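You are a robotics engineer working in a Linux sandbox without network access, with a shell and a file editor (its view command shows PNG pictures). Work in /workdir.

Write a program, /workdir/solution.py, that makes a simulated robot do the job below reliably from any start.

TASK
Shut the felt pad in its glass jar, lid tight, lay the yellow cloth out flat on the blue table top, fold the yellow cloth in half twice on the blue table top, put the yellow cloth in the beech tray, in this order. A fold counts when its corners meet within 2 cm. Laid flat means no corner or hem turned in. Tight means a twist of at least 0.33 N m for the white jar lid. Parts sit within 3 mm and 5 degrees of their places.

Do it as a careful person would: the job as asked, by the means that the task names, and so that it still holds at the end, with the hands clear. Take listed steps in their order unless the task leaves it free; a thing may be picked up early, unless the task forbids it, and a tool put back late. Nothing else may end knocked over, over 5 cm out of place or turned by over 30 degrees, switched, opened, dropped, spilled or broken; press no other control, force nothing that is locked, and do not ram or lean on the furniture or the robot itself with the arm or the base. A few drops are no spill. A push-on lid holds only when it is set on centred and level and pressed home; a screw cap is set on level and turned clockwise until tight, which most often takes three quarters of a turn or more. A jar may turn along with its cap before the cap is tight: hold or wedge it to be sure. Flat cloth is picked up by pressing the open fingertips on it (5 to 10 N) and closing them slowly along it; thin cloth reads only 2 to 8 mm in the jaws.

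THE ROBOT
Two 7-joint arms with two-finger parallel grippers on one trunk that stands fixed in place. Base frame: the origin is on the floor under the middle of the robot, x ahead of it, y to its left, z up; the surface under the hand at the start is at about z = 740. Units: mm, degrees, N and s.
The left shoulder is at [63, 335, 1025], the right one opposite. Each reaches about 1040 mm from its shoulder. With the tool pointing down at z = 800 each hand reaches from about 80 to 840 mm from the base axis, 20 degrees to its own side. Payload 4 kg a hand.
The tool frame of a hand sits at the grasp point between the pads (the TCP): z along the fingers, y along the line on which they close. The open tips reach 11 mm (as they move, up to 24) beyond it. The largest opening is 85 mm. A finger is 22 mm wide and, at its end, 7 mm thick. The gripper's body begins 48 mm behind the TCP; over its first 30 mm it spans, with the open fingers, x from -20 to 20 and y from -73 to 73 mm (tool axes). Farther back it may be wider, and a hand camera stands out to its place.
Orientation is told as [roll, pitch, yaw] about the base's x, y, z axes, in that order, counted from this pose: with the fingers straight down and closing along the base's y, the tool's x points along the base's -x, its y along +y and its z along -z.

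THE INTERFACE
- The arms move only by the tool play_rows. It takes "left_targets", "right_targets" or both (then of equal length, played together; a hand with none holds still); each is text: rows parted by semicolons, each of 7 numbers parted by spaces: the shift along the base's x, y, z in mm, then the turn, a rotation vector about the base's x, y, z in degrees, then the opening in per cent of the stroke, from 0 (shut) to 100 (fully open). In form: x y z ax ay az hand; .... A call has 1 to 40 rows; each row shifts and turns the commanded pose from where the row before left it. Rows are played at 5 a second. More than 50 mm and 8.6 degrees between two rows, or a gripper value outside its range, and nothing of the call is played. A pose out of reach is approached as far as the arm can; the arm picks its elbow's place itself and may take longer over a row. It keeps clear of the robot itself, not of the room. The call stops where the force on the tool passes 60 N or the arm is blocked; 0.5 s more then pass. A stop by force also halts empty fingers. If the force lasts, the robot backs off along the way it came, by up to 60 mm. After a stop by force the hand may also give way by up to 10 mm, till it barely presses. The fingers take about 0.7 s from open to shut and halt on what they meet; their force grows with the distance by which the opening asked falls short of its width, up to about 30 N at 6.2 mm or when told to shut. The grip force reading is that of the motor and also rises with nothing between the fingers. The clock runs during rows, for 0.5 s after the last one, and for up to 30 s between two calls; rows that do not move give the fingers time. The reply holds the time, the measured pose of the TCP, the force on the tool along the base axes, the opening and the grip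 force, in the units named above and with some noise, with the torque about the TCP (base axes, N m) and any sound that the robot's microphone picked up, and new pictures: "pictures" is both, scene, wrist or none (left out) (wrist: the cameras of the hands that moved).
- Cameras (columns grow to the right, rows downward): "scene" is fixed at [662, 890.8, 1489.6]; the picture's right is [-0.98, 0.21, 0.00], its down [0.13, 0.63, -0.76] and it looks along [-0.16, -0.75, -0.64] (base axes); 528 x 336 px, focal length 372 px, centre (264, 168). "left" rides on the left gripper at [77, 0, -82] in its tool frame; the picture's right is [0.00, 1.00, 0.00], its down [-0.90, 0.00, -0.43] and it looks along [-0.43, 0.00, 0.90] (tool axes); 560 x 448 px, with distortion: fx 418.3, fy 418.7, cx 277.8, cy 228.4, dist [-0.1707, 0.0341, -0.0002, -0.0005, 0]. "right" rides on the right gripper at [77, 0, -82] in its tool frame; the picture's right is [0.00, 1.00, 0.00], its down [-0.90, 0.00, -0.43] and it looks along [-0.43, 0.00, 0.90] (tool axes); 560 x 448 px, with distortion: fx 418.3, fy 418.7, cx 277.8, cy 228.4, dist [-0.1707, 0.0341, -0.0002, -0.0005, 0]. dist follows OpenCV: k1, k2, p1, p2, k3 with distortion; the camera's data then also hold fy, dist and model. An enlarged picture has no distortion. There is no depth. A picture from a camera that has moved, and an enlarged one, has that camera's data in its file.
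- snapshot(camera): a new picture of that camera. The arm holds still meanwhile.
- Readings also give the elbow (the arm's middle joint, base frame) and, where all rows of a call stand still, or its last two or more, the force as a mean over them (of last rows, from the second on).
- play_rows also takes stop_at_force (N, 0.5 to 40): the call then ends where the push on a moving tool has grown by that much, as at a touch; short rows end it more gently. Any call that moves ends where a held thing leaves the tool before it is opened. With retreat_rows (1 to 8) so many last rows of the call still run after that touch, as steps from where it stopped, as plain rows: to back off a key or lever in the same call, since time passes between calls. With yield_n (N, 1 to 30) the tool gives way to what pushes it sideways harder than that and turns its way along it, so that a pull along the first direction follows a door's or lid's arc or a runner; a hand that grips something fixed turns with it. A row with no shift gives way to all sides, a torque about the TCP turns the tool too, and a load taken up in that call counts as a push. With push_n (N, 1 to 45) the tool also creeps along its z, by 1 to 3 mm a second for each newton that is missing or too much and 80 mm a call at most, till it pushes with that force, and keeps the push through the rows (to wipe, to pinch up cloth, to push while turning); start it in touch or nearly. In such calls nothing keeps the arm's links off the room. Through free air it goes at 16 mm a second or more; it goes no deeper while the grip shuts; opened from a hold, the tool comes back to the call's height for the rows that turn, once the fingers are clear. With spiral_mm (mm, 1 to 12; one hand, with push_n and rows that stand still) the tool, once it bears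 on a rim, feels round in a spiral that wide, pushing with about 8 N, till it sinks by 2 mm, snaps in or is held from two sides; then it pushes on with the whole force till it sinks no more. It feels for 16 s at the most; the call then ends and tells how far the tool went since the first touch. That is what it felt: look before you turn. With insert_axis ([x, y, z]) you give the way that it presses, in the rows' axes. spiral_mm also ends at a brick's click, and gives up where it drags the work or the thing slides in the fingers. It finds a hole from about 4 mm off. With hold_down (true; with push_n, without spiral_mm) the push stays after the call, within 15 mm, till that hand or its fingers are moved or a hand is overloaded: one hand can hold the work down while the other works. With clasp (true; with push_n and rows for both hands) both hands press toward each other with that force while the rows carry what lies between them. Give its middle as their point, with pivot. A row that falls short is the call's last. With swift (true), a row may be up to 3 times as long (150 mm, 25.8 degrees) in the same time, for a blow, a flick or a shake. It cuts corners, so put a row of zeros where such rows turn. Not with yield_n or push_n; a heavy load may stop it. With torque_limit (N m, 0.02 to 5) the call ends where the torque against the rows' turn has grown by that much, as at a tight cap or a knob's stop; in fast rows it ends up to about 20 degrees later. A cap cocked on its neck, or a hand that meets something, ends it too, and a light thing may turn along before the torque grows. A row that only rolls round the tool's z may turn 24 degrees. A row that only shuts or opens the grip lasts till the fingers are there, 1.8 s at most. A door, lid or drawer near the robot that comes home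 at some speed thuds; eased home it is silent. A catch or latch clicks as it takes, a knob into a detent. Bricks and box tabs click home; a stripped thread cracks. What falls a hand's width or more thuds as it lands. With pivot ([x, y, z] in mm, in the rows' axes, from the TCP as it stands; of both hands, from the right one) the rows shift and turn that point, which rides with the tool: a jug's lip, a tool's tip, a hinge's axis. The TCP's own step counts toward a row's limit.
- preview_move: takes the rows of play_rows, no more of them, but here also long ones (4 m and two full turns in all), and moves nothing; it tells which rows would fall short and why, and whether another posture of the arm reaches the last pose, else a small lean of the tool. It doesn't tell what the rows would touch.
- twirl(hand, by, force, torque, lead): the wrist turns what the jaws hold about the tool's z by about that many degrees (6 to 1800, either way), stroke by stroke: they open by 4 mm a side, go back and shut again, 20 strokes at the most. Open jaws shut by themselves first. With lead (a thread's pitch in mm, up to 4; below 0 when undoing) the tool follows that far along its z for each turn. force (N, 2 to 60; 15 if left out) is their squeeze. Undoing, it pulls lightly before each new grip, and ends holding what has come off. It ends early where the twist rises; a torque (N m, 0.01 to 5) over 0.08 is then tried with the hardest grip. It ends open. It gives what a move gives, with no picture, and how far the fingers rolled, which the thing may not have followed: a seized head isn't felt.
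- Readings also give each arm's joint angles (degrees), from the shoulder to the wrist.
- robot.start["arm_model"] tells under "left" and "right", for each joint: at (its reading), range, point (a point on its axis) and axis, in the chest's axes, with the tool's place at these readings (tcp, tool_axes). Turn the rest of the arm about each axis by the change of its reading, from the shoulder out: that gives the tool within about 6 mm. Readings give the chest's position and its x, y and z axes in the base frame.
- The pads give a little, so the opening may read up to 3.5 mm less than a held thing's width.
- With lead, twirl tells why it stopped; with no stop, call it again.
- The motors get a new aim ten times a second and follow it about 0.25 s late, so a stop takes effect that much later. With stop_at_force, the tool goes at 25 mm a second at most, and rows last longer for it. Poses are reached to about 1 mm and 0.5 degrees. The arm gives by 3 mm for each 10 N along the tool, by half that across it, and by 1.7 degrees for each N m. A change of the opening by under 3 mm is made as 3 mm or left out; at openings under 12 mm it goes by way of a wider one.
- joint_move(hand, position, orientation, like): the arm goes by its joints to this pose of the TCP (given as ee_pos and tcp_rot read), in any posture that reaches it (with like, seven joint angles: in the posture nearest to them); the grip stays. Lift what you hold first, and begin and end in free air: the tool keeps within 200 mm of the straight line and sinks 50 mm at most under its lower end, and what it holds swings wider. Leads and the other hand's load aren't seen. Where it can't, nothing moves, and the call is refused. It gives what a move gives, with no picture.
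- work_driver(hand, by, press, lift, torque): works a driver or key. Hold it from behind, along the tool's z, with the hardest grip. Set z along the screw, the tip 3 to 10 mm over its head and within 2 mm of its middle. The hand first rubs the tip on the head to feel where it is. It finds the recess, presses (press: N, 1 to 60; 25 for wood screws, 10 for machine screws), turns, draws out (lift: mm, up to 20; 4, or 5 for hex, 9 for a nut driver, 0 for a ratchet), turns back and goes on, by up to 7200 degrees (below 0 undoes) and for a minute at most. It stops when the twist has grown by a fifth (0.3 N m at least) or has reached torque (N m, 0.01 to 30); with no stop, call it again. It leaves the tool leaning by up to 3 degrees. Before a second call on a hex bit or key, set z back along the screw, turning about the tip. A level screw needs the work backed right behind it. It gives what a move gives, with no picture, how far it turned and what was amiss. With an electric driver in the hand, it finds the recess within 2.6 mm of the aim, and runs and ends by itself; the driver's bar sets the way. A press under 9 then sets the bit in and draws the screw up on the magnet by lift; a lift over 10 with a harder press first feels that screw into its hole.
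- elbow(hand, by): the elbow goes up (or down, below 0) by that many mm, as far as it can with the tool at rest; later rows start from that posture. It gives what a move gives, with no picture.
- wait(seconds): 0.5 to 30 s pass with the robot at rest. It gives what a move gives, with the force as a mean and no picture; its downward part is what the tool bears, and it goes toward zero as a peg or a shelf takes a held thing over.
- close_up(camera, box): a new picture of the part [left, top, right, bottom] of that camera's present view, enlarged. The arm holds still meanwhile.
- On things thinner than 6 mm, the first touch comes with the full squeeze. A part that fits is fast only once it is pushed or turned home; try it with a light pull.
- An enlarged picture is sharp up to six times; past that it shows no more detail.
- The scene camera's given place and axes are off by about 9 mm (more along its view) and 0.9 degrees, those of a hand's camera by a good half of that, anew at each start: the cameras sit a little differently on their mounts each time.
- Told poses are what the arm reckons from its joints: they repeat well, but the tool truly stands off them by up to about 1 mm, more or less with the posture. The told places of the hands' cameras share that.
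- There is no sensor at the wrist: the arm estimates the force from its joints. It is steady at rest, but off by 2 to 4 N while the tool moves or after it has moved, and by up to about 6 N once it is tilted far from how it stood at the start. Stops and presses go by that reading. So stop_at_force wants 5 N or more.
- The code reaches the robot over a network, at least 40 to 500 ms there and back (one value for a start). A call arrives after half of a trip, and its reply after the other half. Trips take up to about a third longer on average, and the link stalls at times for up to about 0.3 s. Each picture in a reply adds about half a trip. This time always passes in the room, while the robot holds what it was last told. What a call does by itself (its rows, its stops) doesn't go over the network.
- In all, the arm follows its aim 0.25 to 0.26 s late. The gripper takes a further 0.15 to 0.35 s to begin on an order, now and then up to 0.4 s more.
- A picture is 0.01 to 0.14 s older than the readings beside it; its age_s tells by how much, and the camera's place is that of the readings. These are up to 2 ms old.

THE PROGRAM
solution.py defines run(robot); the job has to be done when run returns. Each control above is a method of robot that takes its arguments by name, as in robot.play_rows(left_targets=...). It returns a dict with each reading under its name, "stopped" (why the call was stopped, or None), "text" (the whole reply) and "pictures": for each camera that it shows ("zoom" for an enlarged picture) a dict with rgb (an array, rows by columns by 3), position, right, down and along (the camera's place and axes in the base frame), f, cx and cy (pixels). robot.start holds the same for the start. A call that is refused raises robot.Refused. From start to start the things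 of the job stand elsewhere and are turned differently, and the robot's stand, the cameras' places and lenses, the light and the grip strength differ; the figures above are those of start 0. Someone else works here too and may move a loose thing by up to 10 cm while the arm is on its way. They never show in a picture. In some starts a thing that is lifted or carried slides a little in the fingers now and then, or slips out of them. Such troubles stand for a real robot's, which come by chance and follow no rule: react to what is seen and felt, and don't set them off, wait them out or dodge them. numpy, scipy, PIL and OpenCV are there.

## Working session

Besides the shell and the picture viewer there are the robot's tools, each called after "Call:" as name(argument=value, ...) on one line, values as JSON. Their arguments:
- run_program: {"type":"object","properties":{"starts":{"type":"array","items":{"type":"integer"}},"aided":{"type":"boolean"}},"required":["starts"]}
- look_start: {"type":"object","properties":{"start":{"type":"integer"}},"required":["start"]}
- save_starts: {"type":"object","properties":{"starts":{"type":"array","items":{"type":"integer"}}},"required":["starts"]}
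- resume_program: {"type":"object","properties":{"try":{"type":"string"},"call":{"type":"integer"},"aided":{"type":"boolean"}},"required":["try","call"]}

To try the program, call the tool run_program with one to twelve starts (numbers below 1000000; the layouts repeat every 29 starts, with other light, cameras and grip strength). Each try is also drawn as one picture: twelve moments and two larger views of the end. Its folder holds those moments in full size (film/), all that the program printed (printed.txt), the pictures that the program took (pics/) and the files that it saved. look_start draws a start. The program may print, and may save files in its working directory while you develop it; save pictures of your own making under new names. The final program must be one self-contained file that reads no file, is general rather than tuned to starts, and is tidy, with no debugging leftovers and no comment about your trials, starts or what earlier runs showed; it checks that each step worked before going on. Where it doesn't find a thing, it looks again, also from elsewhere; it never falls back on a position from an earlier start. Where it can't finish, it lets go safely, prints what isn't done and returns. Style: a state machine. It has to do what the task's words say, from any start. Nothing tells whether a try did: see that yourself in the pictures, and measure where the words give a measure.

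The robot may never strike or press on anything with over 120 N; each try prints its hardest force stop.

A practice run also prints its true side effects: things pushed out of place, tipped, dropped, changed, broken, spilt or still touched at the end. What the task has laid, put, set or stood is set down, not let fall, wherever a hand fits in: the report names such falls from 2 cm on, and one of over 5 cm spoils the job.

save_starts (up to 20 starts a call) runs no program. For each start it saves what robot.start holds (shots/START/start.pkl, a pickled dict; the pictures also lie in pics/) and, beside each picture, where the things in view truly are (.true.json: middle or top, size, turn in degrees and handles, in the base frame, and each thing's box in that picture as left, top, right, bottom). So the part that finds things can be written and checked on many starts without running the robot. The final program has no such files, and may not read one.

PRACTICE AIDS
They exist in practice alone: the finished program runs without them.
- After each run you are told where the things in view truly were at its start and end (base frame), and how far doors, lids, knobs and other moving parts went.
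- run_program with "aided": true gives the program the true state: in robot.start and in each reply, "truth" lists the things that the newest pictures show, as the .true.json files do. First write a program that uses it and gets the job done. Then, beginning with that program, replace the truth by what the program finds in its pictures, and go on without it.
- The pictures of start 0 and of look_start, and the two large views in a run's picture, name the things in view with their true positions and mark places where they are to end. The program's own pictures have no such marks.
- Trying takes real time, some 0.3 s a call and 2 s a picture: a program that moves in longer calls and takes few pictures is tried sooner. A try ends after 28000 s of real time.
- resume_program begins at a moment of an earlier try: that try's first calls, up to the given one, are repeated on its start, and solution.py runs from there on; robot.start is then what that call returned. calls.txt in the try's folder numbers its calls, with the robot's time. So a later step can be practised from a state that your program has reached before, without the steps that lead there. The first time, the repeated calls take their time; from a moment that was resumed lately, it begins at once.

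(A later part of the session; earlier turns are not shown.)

View /workdir/out/scenes0.png

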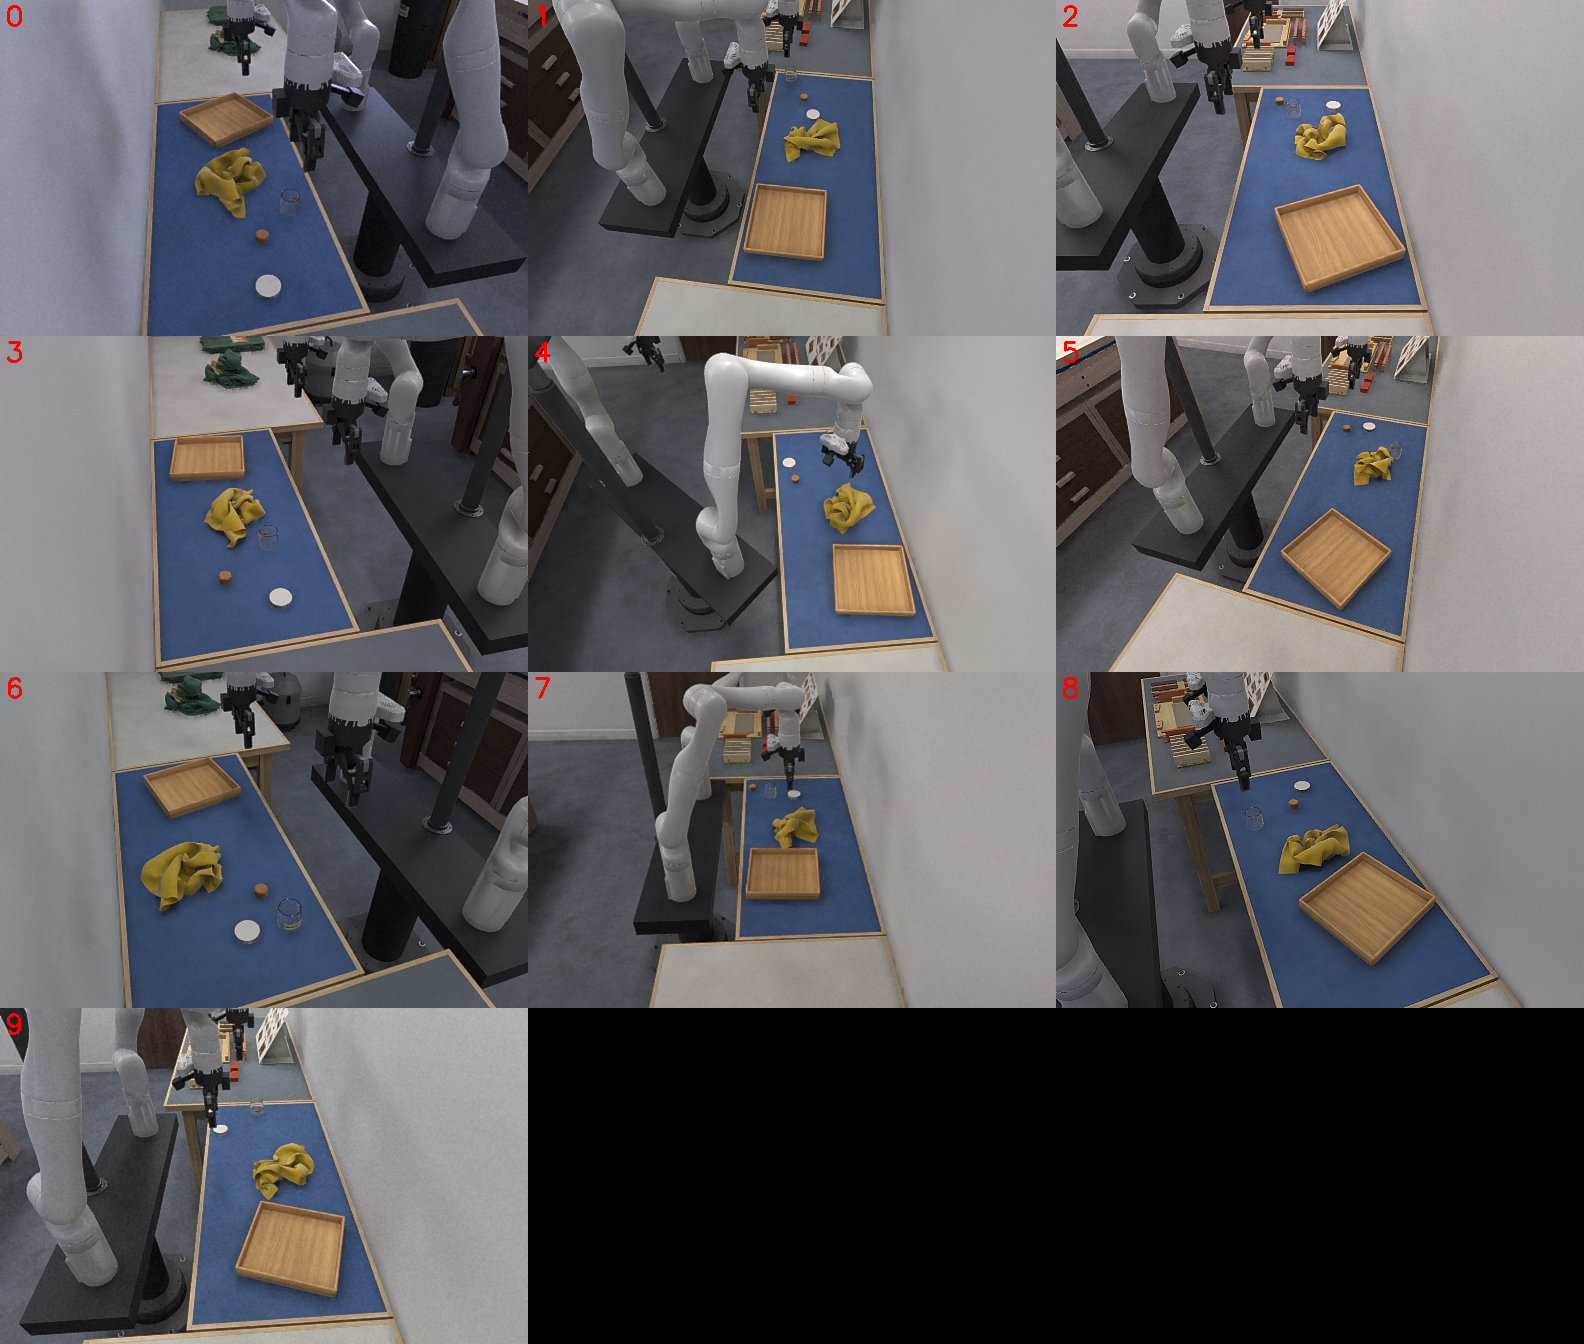

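View /workdir/out/scenes10.png

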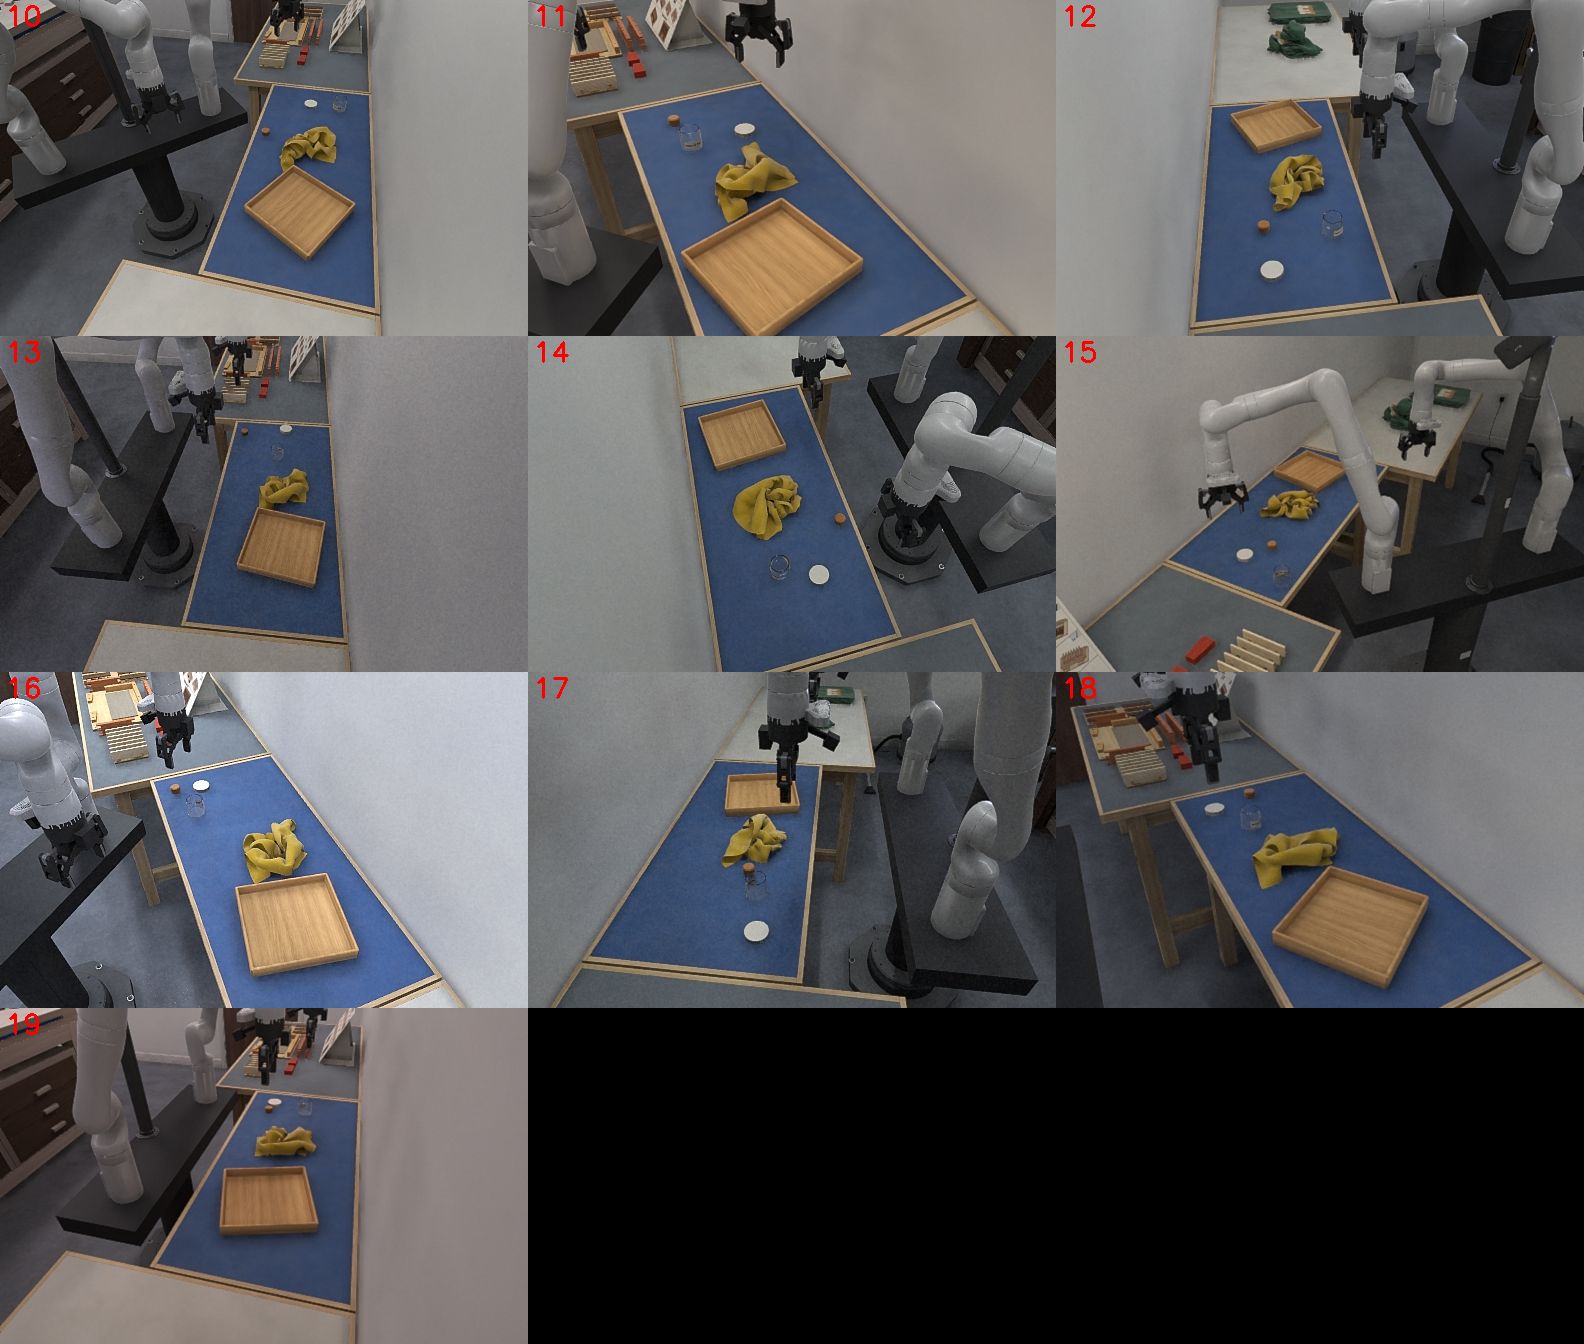

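View /workdir/out/scenes20.png

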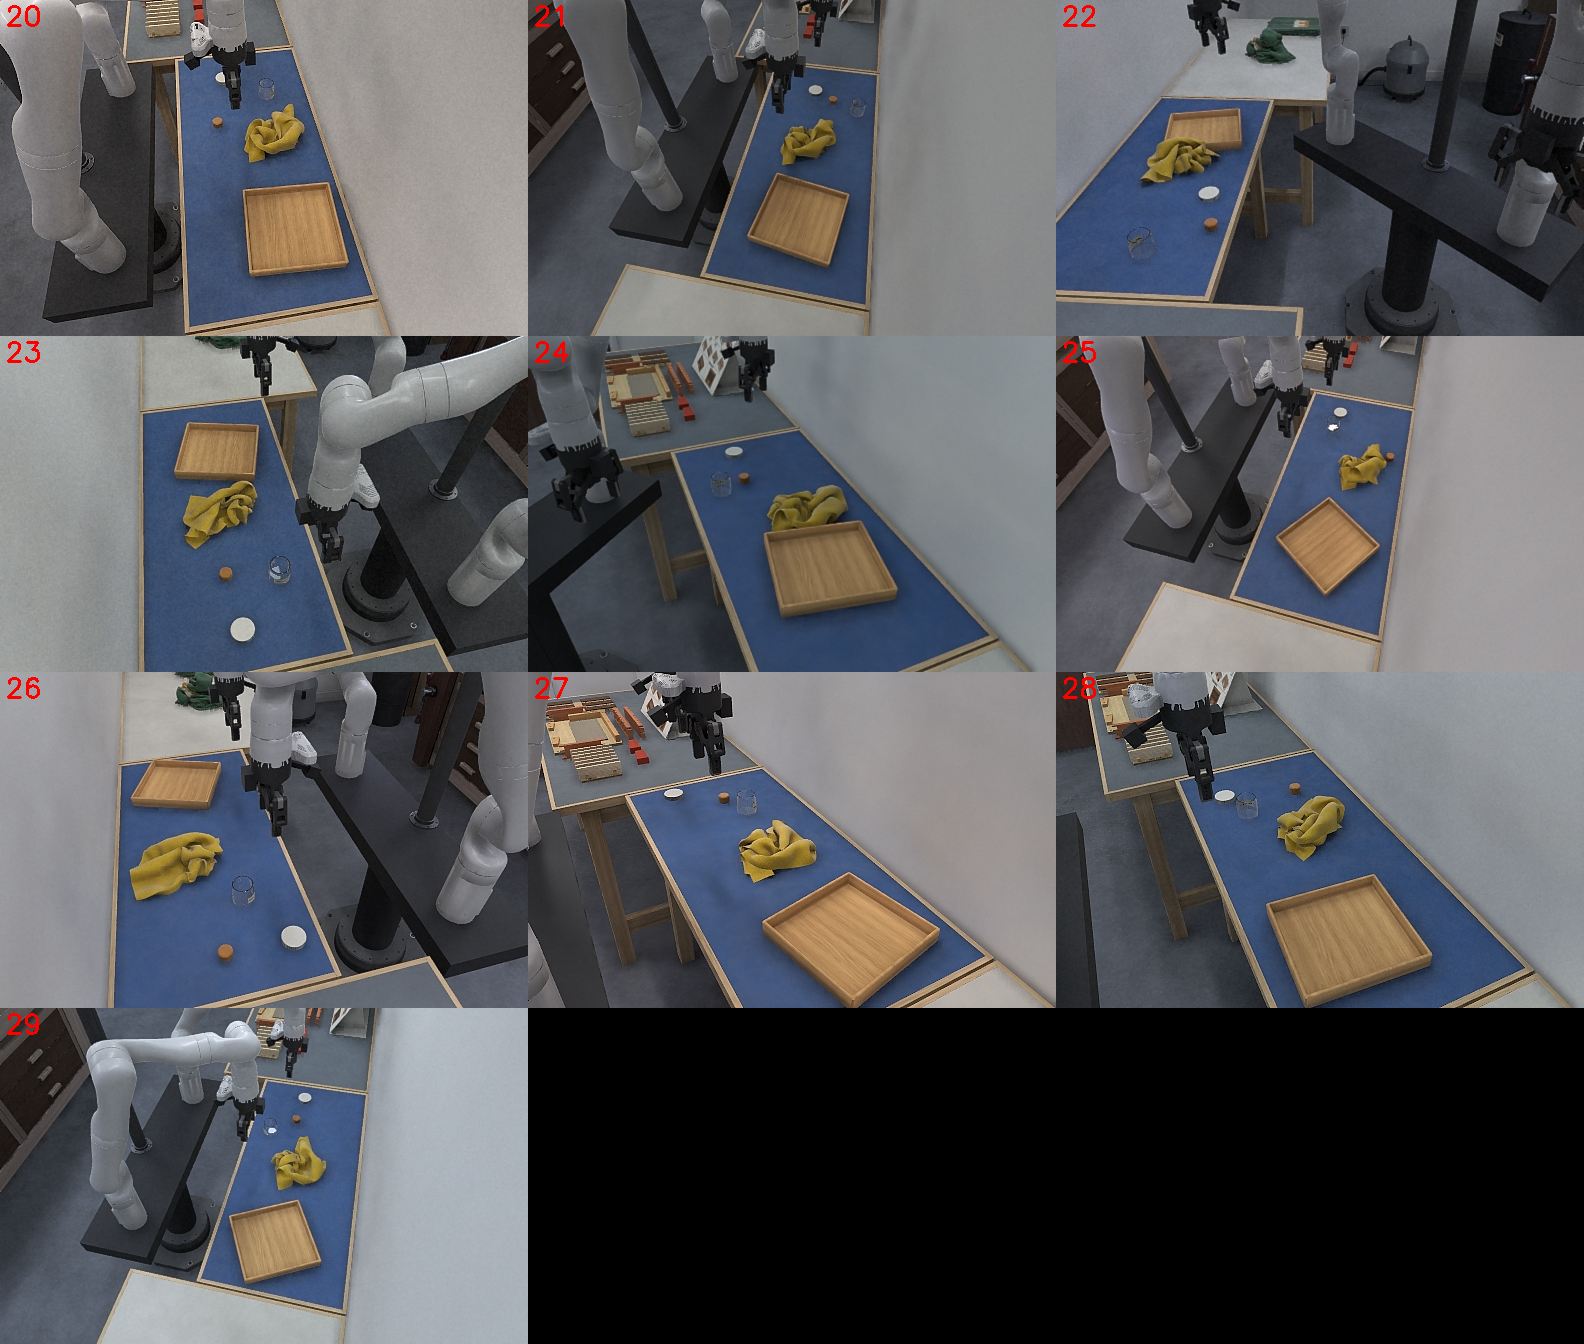

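View /workdir/out/lay.png

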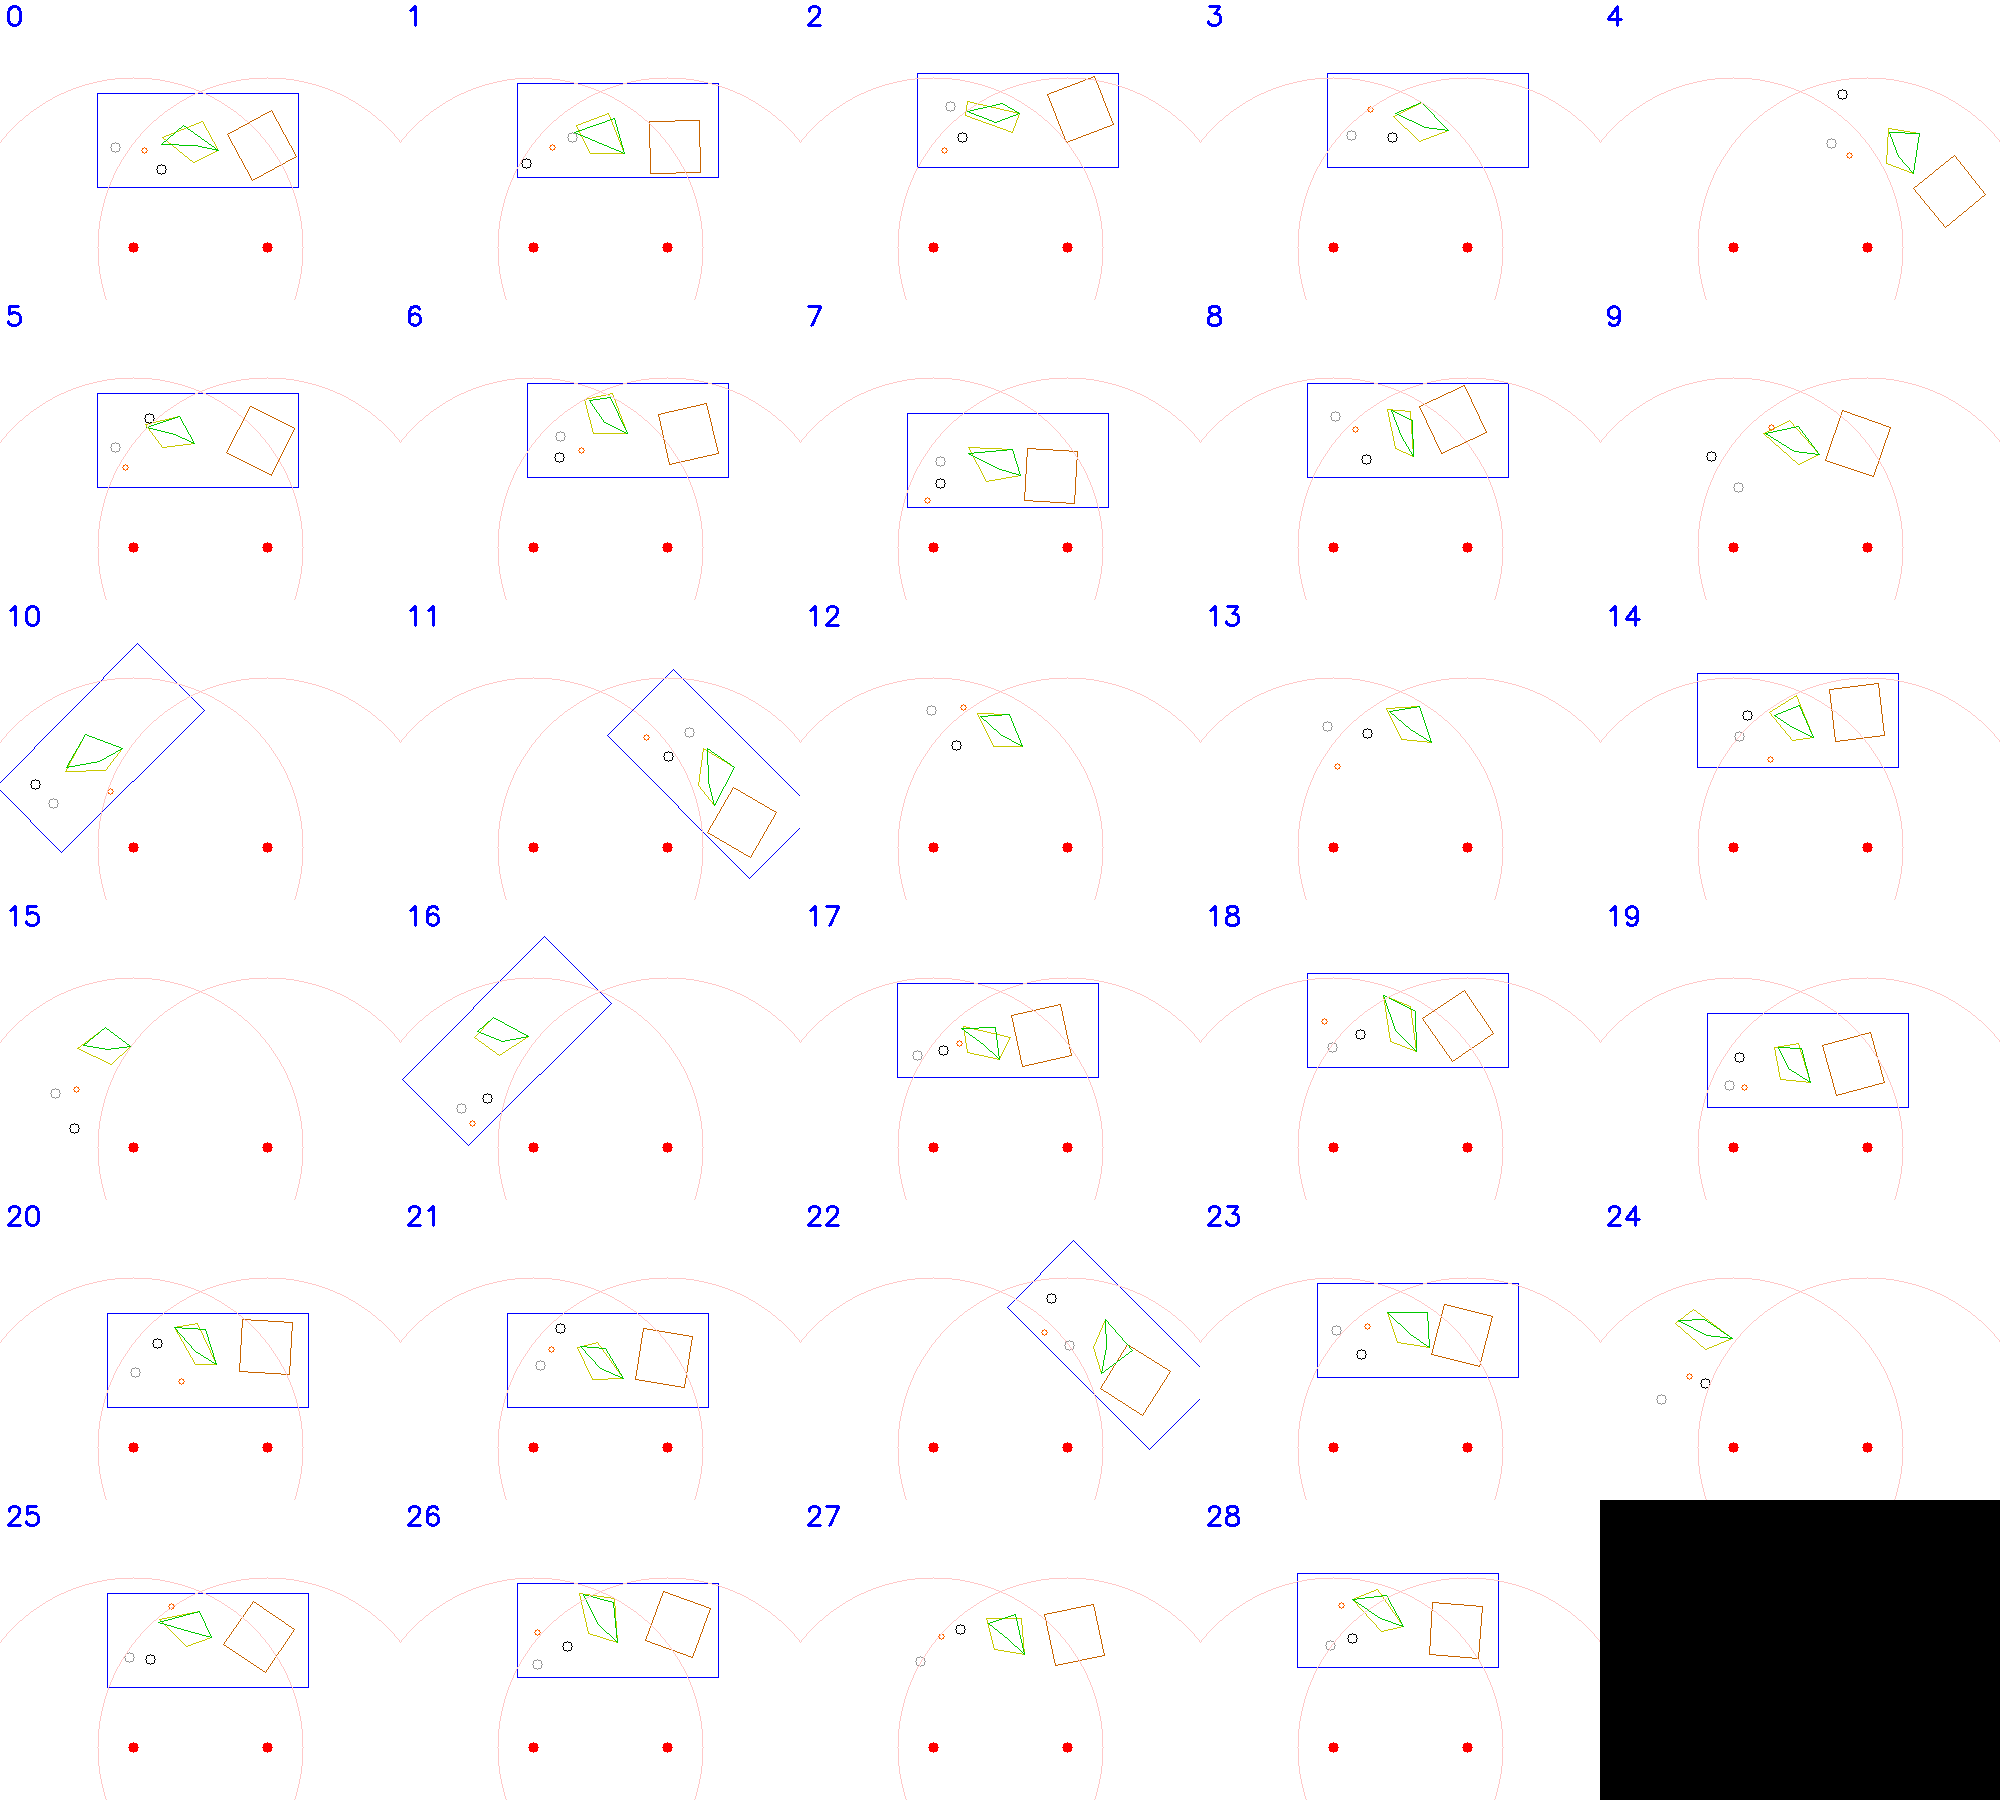

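```bash
cd /workdir; cat > lib0.py <<'E'
import time, json, os, sys
import numpy as np, cv2
from scipy.spatial.transform import Rotation as Rot
R0=np.diag([-1.,1,-1])
def rot(rpy): return Rot.from_euler('xyz',rpy,degrees=True).as_matrix()@R0
def down(yaw=0,tilt=0,heading=0):
    h=np.radians(heading)
    return Rot.from_rotvec(np.radians(tilt)*np.array([np.sin(h),-np.cos(h),0])).as_matrix()@rot([0,0,yaw])
class Bot:
    def __init__(s,robot):
        s.r=robot; s.last=robot.start; s.t0=time.time(); s.n=0
        s.grip={h:(100 if s.last[h+'_finger_gap']>80 else 0) for h in('left','right')}
    def pos(s,h): return np.array(s.last[h+'_ee_pos'],float)
    def R(s,h): return rot(s.last[h+'_tcp_rot'])
    def call(s,name,tag='',hands=('left','right'),**k):
        t=time.time(); r=getattr(s.r,name)(**k); s.n+=1
        if 'left_ee_pos' in r: s.last=r
        o=f"[{s.n}] {name} {tag} real {time.time()-t:.1f}s clock {r.get('clock')} stopped={r.get('stopped')}"
        if 'left_ee_pos' in r:
            for h in hands: o+=f"\n     {h[0]} {r[h+'_ee_pos']} {r[h+'_tcp_rot']} F{r[h+'_contact_force']} M{r[h+'_moment']} gap {r[h+'_finger_gap']} g {r[h+'_grasp_force']}"
        extra=[l for l in r['text'].split('\n') if not l.startswith(('left_','right_','clock','chest'))]
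        if extra: o+='\n     | '+' | '.join(extra)[:600]
        print(o,flush=True)
        return r
    def rows(s,h,way,step,turn):
        p,R,g=s.pos(h),s.R(h),s.grip[h]; out=[]
        for w in way:
            q=np.array(w['p'],float) if 'p' in w else p+np.array(w.get('d',(0,0,0)),float)
            Q=w.get('R',R); g2=w.get('g',g)
            rv=Rot.from_matrix(Q@R.T).as_rotvec(degrees=True)
            n=w.get('n') or max(1,int(np.ceil(max(np.linalg.norm(q-p)/w.get('step',step),np.linalg.norm(rv)/turn))))
            for i in range(n): out.append([*((q-p)/n),*(rv/n),g+(g2-g)*(i+1)/n if w.get('ramp') else g2])
            p,R,g=q,Q,g2
        s.grip[h]=g
        return out
    def go(s,tag='',left=None,right=None,step=45,turn=8,pictures='none',**k):
        rr={h:s.rows(h,w if isinstance(w,list) else [w],step,turn) for h,w in(('left',left),('right',right)) if w is not None}
        n=max(map(len,rr.values()))
        for h in rr: rr[h]+=[[0]*6+[rr[h][-1][6]]]*(n-len(rr[h]))
        for i in range(0,n,40):
            a={h+'_targets':'; '.join(' '.join(f'{v:.3f}' for v in r) for r in rr[h][i:i+40]) for h in rr}
            r=s.call('play_rows',tag+f' ({n} rows)',tuple(rr),pictures=pictures if i+40>=n else 'none',**a,**k)
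            if r['stopped']: break
        return r
def thing(r,name):
    t=r.get('truth') or []
    if isinstance(t,dict): t=t['things']
    for x in t:
        if x['name']==name: return x
E
cat > exp.py <<'E'
def run(robot):
    b=Bot(robot)
    print(os.getcwd(), os.listdir('.'), sys.version)
    print(robot.start['truth'])
    c=thing(robot.start,'yellow cloth')
    p=np.array(c['own_corners'][1]); ctr=np.array(c['centre'])
    d=(ctr-p)[:2]; d/=np.linalg.norm(d)
    g=p[:2]+d*22
    yaw=np.degrees(np.arctan2(d[1],d[0]))
    yaw=(yaw+90)%180-90
    b.go('above',right=dict(p=[*g,850],R=down(yaw),g=45),pictures='wrist')
    b.go('near',right=dict(p=[*g,775]))
    b.go('touch',right=dict(p=[*g,745],step=3),stop_at_force=6)
    b.go('close',right=[dict(n=3),dict(g=0,n=8,ramp=True),dict(n=3)],push_n=7,pictures='wrist')
    r=b.go('lift',right=[dict(d=[0,0,100],step=20)],pictures='both')
    print(thing(r,'yellow cloth'))
    r=b.go('lift',right=[dict(p=[560,0,1280],step=40),dict(n=5)],pictures='both')
    print(thing(r,'yellow cloth'))
    r=b.call('close_up',camera='scene',box=[130,0,330,200])
    r=b.call('wait',seconds=5)
    r=b.call('snapshot',camera='scene')
    print(thing(r,'yellow cloth'))
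E
cat lib0.py exp.py > solution.py
```

```text
(no output)
```

Call:
run_program(starts=[0], aided=true)

```text
start 0: the program ran to its end; ended at 24 s after 9 calls; force stops 0; side effects: none; picture: runs/003_start0/film.png
truly, at the start (base frame, mm): glass jar middle [453.0, 191.0, 770.0], turned -68.0 degrees; felt pad middle [549.0, 279.0, 752.0], turned -8.0 degrees; white jar lid middle [563.0, 424.0, 747.0], turned -176.0 degrees; yellow cloth middle [593.0, 35.0, 763.0], its own corners [[574.0, 23.0, 741.0], [547.0, -93.0, 741.0], [671.0, 83.0, 741.0], [580.0, 193.0, 741.0]], 27% lying open; cloth tray top [573.0, -310.0, 746.0], turned -62.0 degrees; beech tray middle [573.0, -310.0, 757.0], turned -62.0 degrees
truly, at the end (base frame, mm): glass jar middle [453.0, 191.0, 770.0], turned -68.0 degrees; felt pad middle [549.0, 279.0, 752.0], turned -8.0 degrees; white jar lid middle [563.0, 424.0, 747.0], turned -176.0 degrees; yellow cloth middle [592.0, 34.0, 762.0], its own corners [[572.0, 19.0, 741.0], [557.0, -104.0, 741.0], [671.0, 83.0, 741.0], [580.0, 193.0, 741.0]], 28% lying open; blue table top top [600.0, 10.0, 740.0], turned 90.0 degrees; cloth tray top [573.0, -310.0, 746.0], turned -62.0 degrees; beech tray middle [573.0, -310.0, 757.0], turned -62.0 degrees
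.1, 764.1] [0.2, -0.1, 70.2] F[-1.3, -0.5, 2.1] M[-0.03, -0.18, 0.01] gap 38.1 g 0.2
     | right joints allow a turn about the tool's z of: [350.0, 0.0] | stopped in row 6 (right hand): the force on the tool changed by as much as was asked; the commanded pose now lies on the row's line, as far along as the tool got
[4] play_rows close (14 rows) real 15.9s clock 11.7 stopped=None
     r [555.1, -71.9, 765.0] [0.1, -0.3, 70.3] F[-1.5, -0.7, 7.3] M[0.11, -0.17, -0.02] gap 0.0 g 24.4
     | right joints allow a turn about the tool's z of: [350.0, 0.0]
[5] play_rows lift (5 rows) real 4.7s clock 13.8 stopped=None
     r [554.2, -72.4, 861.9] [0.2, -0.2, 70.2] F[-0.9, 0.3, -1.2] M[0.1, -0.26, -0.17] gap 0.0 g 24.6
     | right joints allow a turn about the tool's z of: [360.0, 0.0]
{'name': 'yellow cloth', 'centre': [592.0, 34.0, 762.0], 'corners': [[488.0, 34.0, 747.0], [557.0, -104.0, 741.0], [708.0, 41.0, 757.0], [597.0, 192.0, 742.0]], 'top_z': 805.0, 'own_corners': [[572.0, 19.0, 741.0], [557.0, -104.0, 741.0], [671.0, 83.0, 741.0], [580.0, 193.0, 741.0]], 'lies_open': 0.28}
[6] play_rows lift (16 rows) real 2.7s clock 16.7 stopped=None
     r [552.5, -61.9, 918.7] [-0.1, -0.2, 69.8] F[-1.0, -0.8, -0.4] M[0.05, -0.13, 0.02] gap 0.0 g 24.0
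     | right hand out of reach, approached as far as the arm can: row 2 (row 2: joint 6, 7 at its end (1 is at the shoulder); short by 20.0 mm and 1.0 degrees) | right joints allow a turn about the tool's z of: [350.0, 0.0]
{'name': 'yellow cloth', 'centre': [592.0, 34.0, 762.0], 'corners': [[488.0, 34.0, 747.0], [557.0, -104.0, 741.0], [708.0, 41.0, 757.0], [597.0, 192.0, 742.0]], 'top_z': 805.0, 'own_corners': [[572.0, 19.0, 741.0], [557.0, -104.0, 741.0], [671.0, 83.0, 741.0], [580.0, 193.0, 741.0]], 'lies_open': 0.28}
[7] close_up  real 0.8s clock None stopped=None
     | 1.68 times; it has an f, cx and cy of its own
[8] wait  real 3.1s clock 23.3 stopped=None
     l [494.1, 385.6, 1100.7] [0.0, 0.0, 0.0] F[2.1, -0.3, 0.6] M[0.07, 0.24, 0.11] gap 85.1 g 0.0
     r [552.5, -61.9, 918.4] [-0.1, -0.2, 69.8] F[-1.1, -0.8, -0.4] M[0.04, -0.14, 0.02] gap 0.0 g 23.8
[9] snapshot  real 0.7s clock None stopped=None
     | taken
{'name': 'yellow cloth', 'centre': [592.0, 34.0, 762.0], 'corners': [[488.0, 34.0, 747.0], [557.0, -104.0, 741.0], [708.0, 41.0, 757.0], [597.0, 192.0, 742.0]], 'top_z': 805.0, 'own_corners': [[572.0, 19.0, 741.0], [557.0, -104.0, 741.0], [671.0, 83.0, 741.0], [580.0, 193.0, 741.0]], 'lies_open': 0.28}
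```

```bash
cd /workdir; ls -R runs/003_start0; cat runs/003_start0/printed.txt | head -30; cat runs/003_start0/calls.txt | cut -c1-300
```

```text
runs/003_start0:
calls.txt
film
film.png
pics
printed.txt
solution.py

runs/003_start0/film:
00_0s.png
01_6s.png
02_6s.png
03_12s.png
04_14s.png
05_14s.png
06_17s.png
07_17s.png
08_23s.png
09_24s.png
10_24s.png
11_24s.png

runs/003_start0/pics:
000_left.json
000_left.png
000_right.json
000_right.png
000_scene.json
000_scene.png
001_right.json
001_right.png
005_right.json
005_right.png
007_right.json
007_right.png
007_scene.json
007_scene.png
008_right.json
008_right.png
008_scene.json
008_scene.png
009_zoom.json
009_zoom.png
012_scene.json
012_scene.png
/workdir/runs/003_start0 ['.link', 'solution.py', 'printed.txt', 'pics'] 3.13.15 (main, Aug  5 2026, 12:25:43) [GCC 15.3.0]
[{'name': 'glass jar', 'centre': [453.0, 191.0, 770.0], 'size': [58.0, 58.0, 60.0], 'yaw': -68.0, 'tilt': 0, 'foot_top_z': [740.0, 800.0]}, {'name': 'felt pad', 'centre': [549.0, 279.0, 752.0], 'size': [34.0, 34.0, 24.0], 'yaw': -8.0, 'tilt': 0, 'foot_top_z': [740.0, 764.0]}, {'name': 'white jar lid', 'centre': [563.0, 424.0, 747.0], 'size': [59.0, 58.0, 14.0], 'yaw': -176.0, 'tilt': 0, 'foot_top_z': [740.0, 754.0]}, {'name': 'yellow cloth', 'centre': [593.0, 35.0, 763.0], 'corners': [[489.0, 34.0, 748.0], [547.0, -93.0, 741.0], [691.0, -13.0, 752.0], [612.0, 189.0, 751.0]], 'top_z': 806.0, 'own_corners': [[574.0, 23.0, 741.0], [547.0, -93.0, 741.0], [671.0, 83.0, 741.0], [580.0, 193.0, 741.0]], 'lies_open': 0.27}, {'name': 'cloth tray', 'top': [573.0, -310.0, 746.0], 'size': [234.0, 244.0], 'yaw': -62.0}, {'name': 'beech tray', 'centre': [573.0, -310.0, 757.0], 'size': [250.0, 260.0, 35.0], 'yaw': -62.0, 'tilt': 0, 'foot_top_z': [740.0, 775.0]}]
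[1] play_rows above (9 rows) real 3.0s clock 3.0 stopped=None
     r [554.8, -71.9, 850.2] [0.3, -0.3, 70.2] F[-0.7, -1.8, -0.2] M[0.18, 0.08, 0.03] gap 38.1 g 0.0
     | right joints allow a turn about the tool's z of: [360.0, 0.0]
[2] play_rows near (2 rows) real 1.6s clock 4.3 stopped=None
     r [553.7, -73.3, 774.5] [0.2, 0.0, 70.2] F[-1.3, -2.1, 0.3] M[0.24, -0.02, 0.05] gap 38.1 g 0.0
     | right joints allow a turn about the tool's z of: [350.0, 0.0]
[3] play_rows touch (10 rows) real 4.9s clock 6.3 stopped=stopped in row 6 (right hand): the force on the tool changed by as much as was asked; the commanded pose now lies on the row's line, as far along as the tool got
     r [554.8, -72.1, 764.1] [0.2, -0.1, 70.2] F[-1.3, -0.5, 2.1] M[-0.03, -0.18, 0.01] gap 38.1 g 0.2
     | right joints allow a turn about the tool's z of: [350.0, 0.0] | stopped in row 6 (right hand): the force on the tool changed by as much as was asked; the commanded pose now lies on the row's line, as far along as the tool got
[4] play_rows close (14 rows) real 15.9s clock 11.7 stopped=None
     r [555.1, -71.9, 765.0] [0.1, -0.3, 70.3] F[-1.5, -0.7, 7.3] M[0.11, -0.17, -0.02] gap 0.0 g 24.4
     | right joints allow a turn about the tool's z of: [350.0, 0.0]
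[5] play_rows lift (5 rows) real 4.7s clock 13.8 stopped=None
     r [554.2, -72.4, 861.9] [0.2, -0.2, 70.2] F[-0.9, 0.3, -1.2] M[0.1, -0.26, -0.17] gap 0.0 g 24.6
     | right joints allow a turn about the tool's z of: [360.0, 0.0]
{'name': 'yellow cloth', 'centre': [592.0, 34.0, 762.0], 'corners': [[488.0, 34.0, 747.0], [557.0, -104.0, 741.0], [708.0, 41.0, 757.0], [597.0, 192.0, 742.0]], 'top_z': 805.0, 'own_corners': [[572.0, 19.0, 741.0], [557.0, -104.0, 741.0], [671.0, 83.0, 741.0], [580.0, 193.0, 741.0]], 'lies_open': 0.28}
[6] play_rows lift (16 rows) real 2.7s clock 16.7 stopped=None
     r [552.5, -61.9, 918.7] [-0.1, -0.2, 69.8] F[-1.0, -0.8, -0.4] M[0.05, -0.13, 0.02] gap 0.0 g 24.0
     | right hand out of reach, approached as far as the arm can: row 2 (row 2: joint 6, 7 at its end (1 is at the shoulder); short by 20.0 mm and 1.0 degrees) | right joints allow a turn about the tool's z of: [350.0, 0.0]
{'name': 'yellow cloth', 'centre': [592.0, 34.0, 762.0], 'corners': [[488.0, 34.0, 747.0], [557.0, -104.0, 741.0], [708.0, 41.0, 757.0], [597.0, 192.0, 742.0]], 'top_z': 805.0, 'own_corners': [[572.0, 19.0, 741.0], [557.0, -104.0, 741.0], [671.0, 83.0, 741.0], [580.0, 193.0, 741.0]], 'lies_open': 0.28}
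[7] close_up  real 0.8s clock None stopped=None
     | 1.68 times; it has an f, cx and cy of its own
[8] wait  real 3.1s clock 23.3 stopped=None
     l [494.1, 385.6, 1100.7] [0.0, 0.0, 0.0] F[2.1, -0.3, 0.6] M[0.07, 0.24, 0.11] gap 85.1 g 0.0
     r [552.5, -61.9, 918.4] [-0.1, -0.2, 69.8] F[-1.1, -0.8, -0.4] M[0.04, -0.14, 0.02] gap 0.0 g 23.8
[9] snapshot  real 0.7s clock None stopped=None
     | taken
{'name': 'yellow cloth', 'centre': [592.0, 34.0, 762.0], 'corners': [[488.0, 34.0, 747.0], [557.0, -104.0, 741.0], [708.0, 41.0, 757.0], [597.0, 192.0, 742.0]], 'top_z': 805.0, 'own_corners': [[572.0, 19.0, 741.0], [557.0, -104.0, 741.0], [671.0, 83.0, 741.0], [580.0, 193.0, 741.0]], 'lies_open': 0.28}
1 3.0 s play_rows
2 4.3 s play_rows
3 6.3 s play_rows
4 11.7 s play_rows
5 13.8 s play_rows
6 16.7 s play_rows
7 17.4 s close_up
8 23.3 s wait
9 23.6 s snapshot
```

View /workdir/runs/003_start0/film.png

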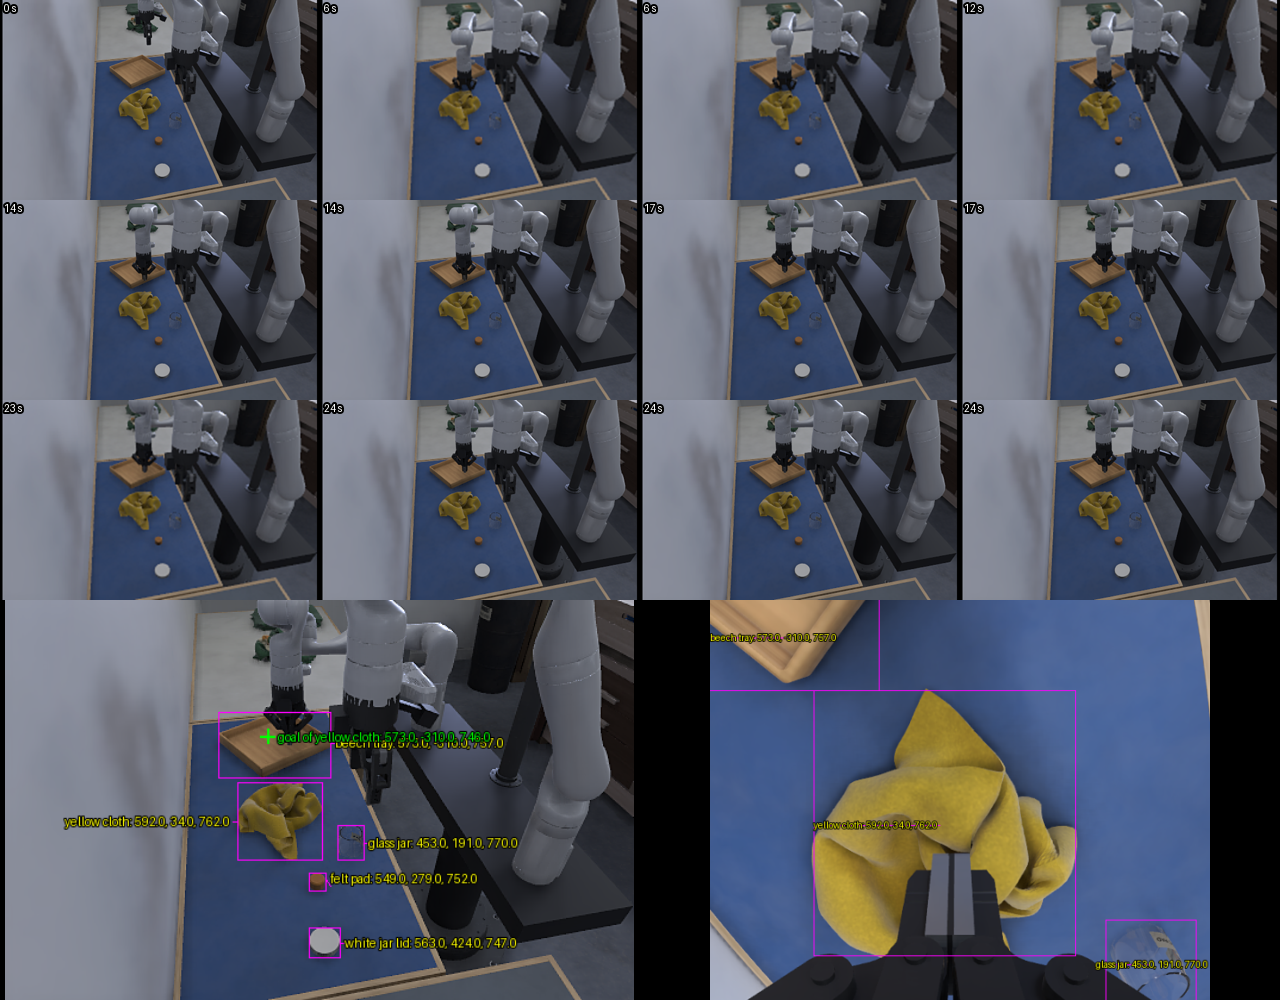

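```bash
cd /workdir; cat > tools/mont.py <<'E'
import sys, cv2, numpy as np, os
# usage: mont.py out cols width files...
out,cols,w=sys.argv[1],int(sys.argv[2]),int(sys.argv[3]); ims=[]
for f in sys.argv[4:]:
    im=cv2.imread(f); h=int(w*0.8); s=min(w/im.shape[1],h/im.shape[0])
    im=cv2.resize(im,None,fx=s,fy=s,interpolation=cv2.INTER_AREA if s<1 else cv2.INTER_CUBIC)
    c=np.zeros((h,w,3),np.uint8); c[:im.shape[0],:im.shape[1]]=im[:h,:w]
    cv2.putText(c,os.path.basename(f)[:-4],(3,14),0,0.5,(0,0,255),1); ims.append(c)
while len(ims)%cols: ims.append(ims[0]*0)
cv2.imwrite(out,np.vstack([np.hstack(ims[i:i+cols]) for i in range(0,len(ims),cols)]))
E
python3 tools/mont.py out/m.png 3 500 runs/003_start0/pics/00[157]_right.png
```

```text
(no output)
```

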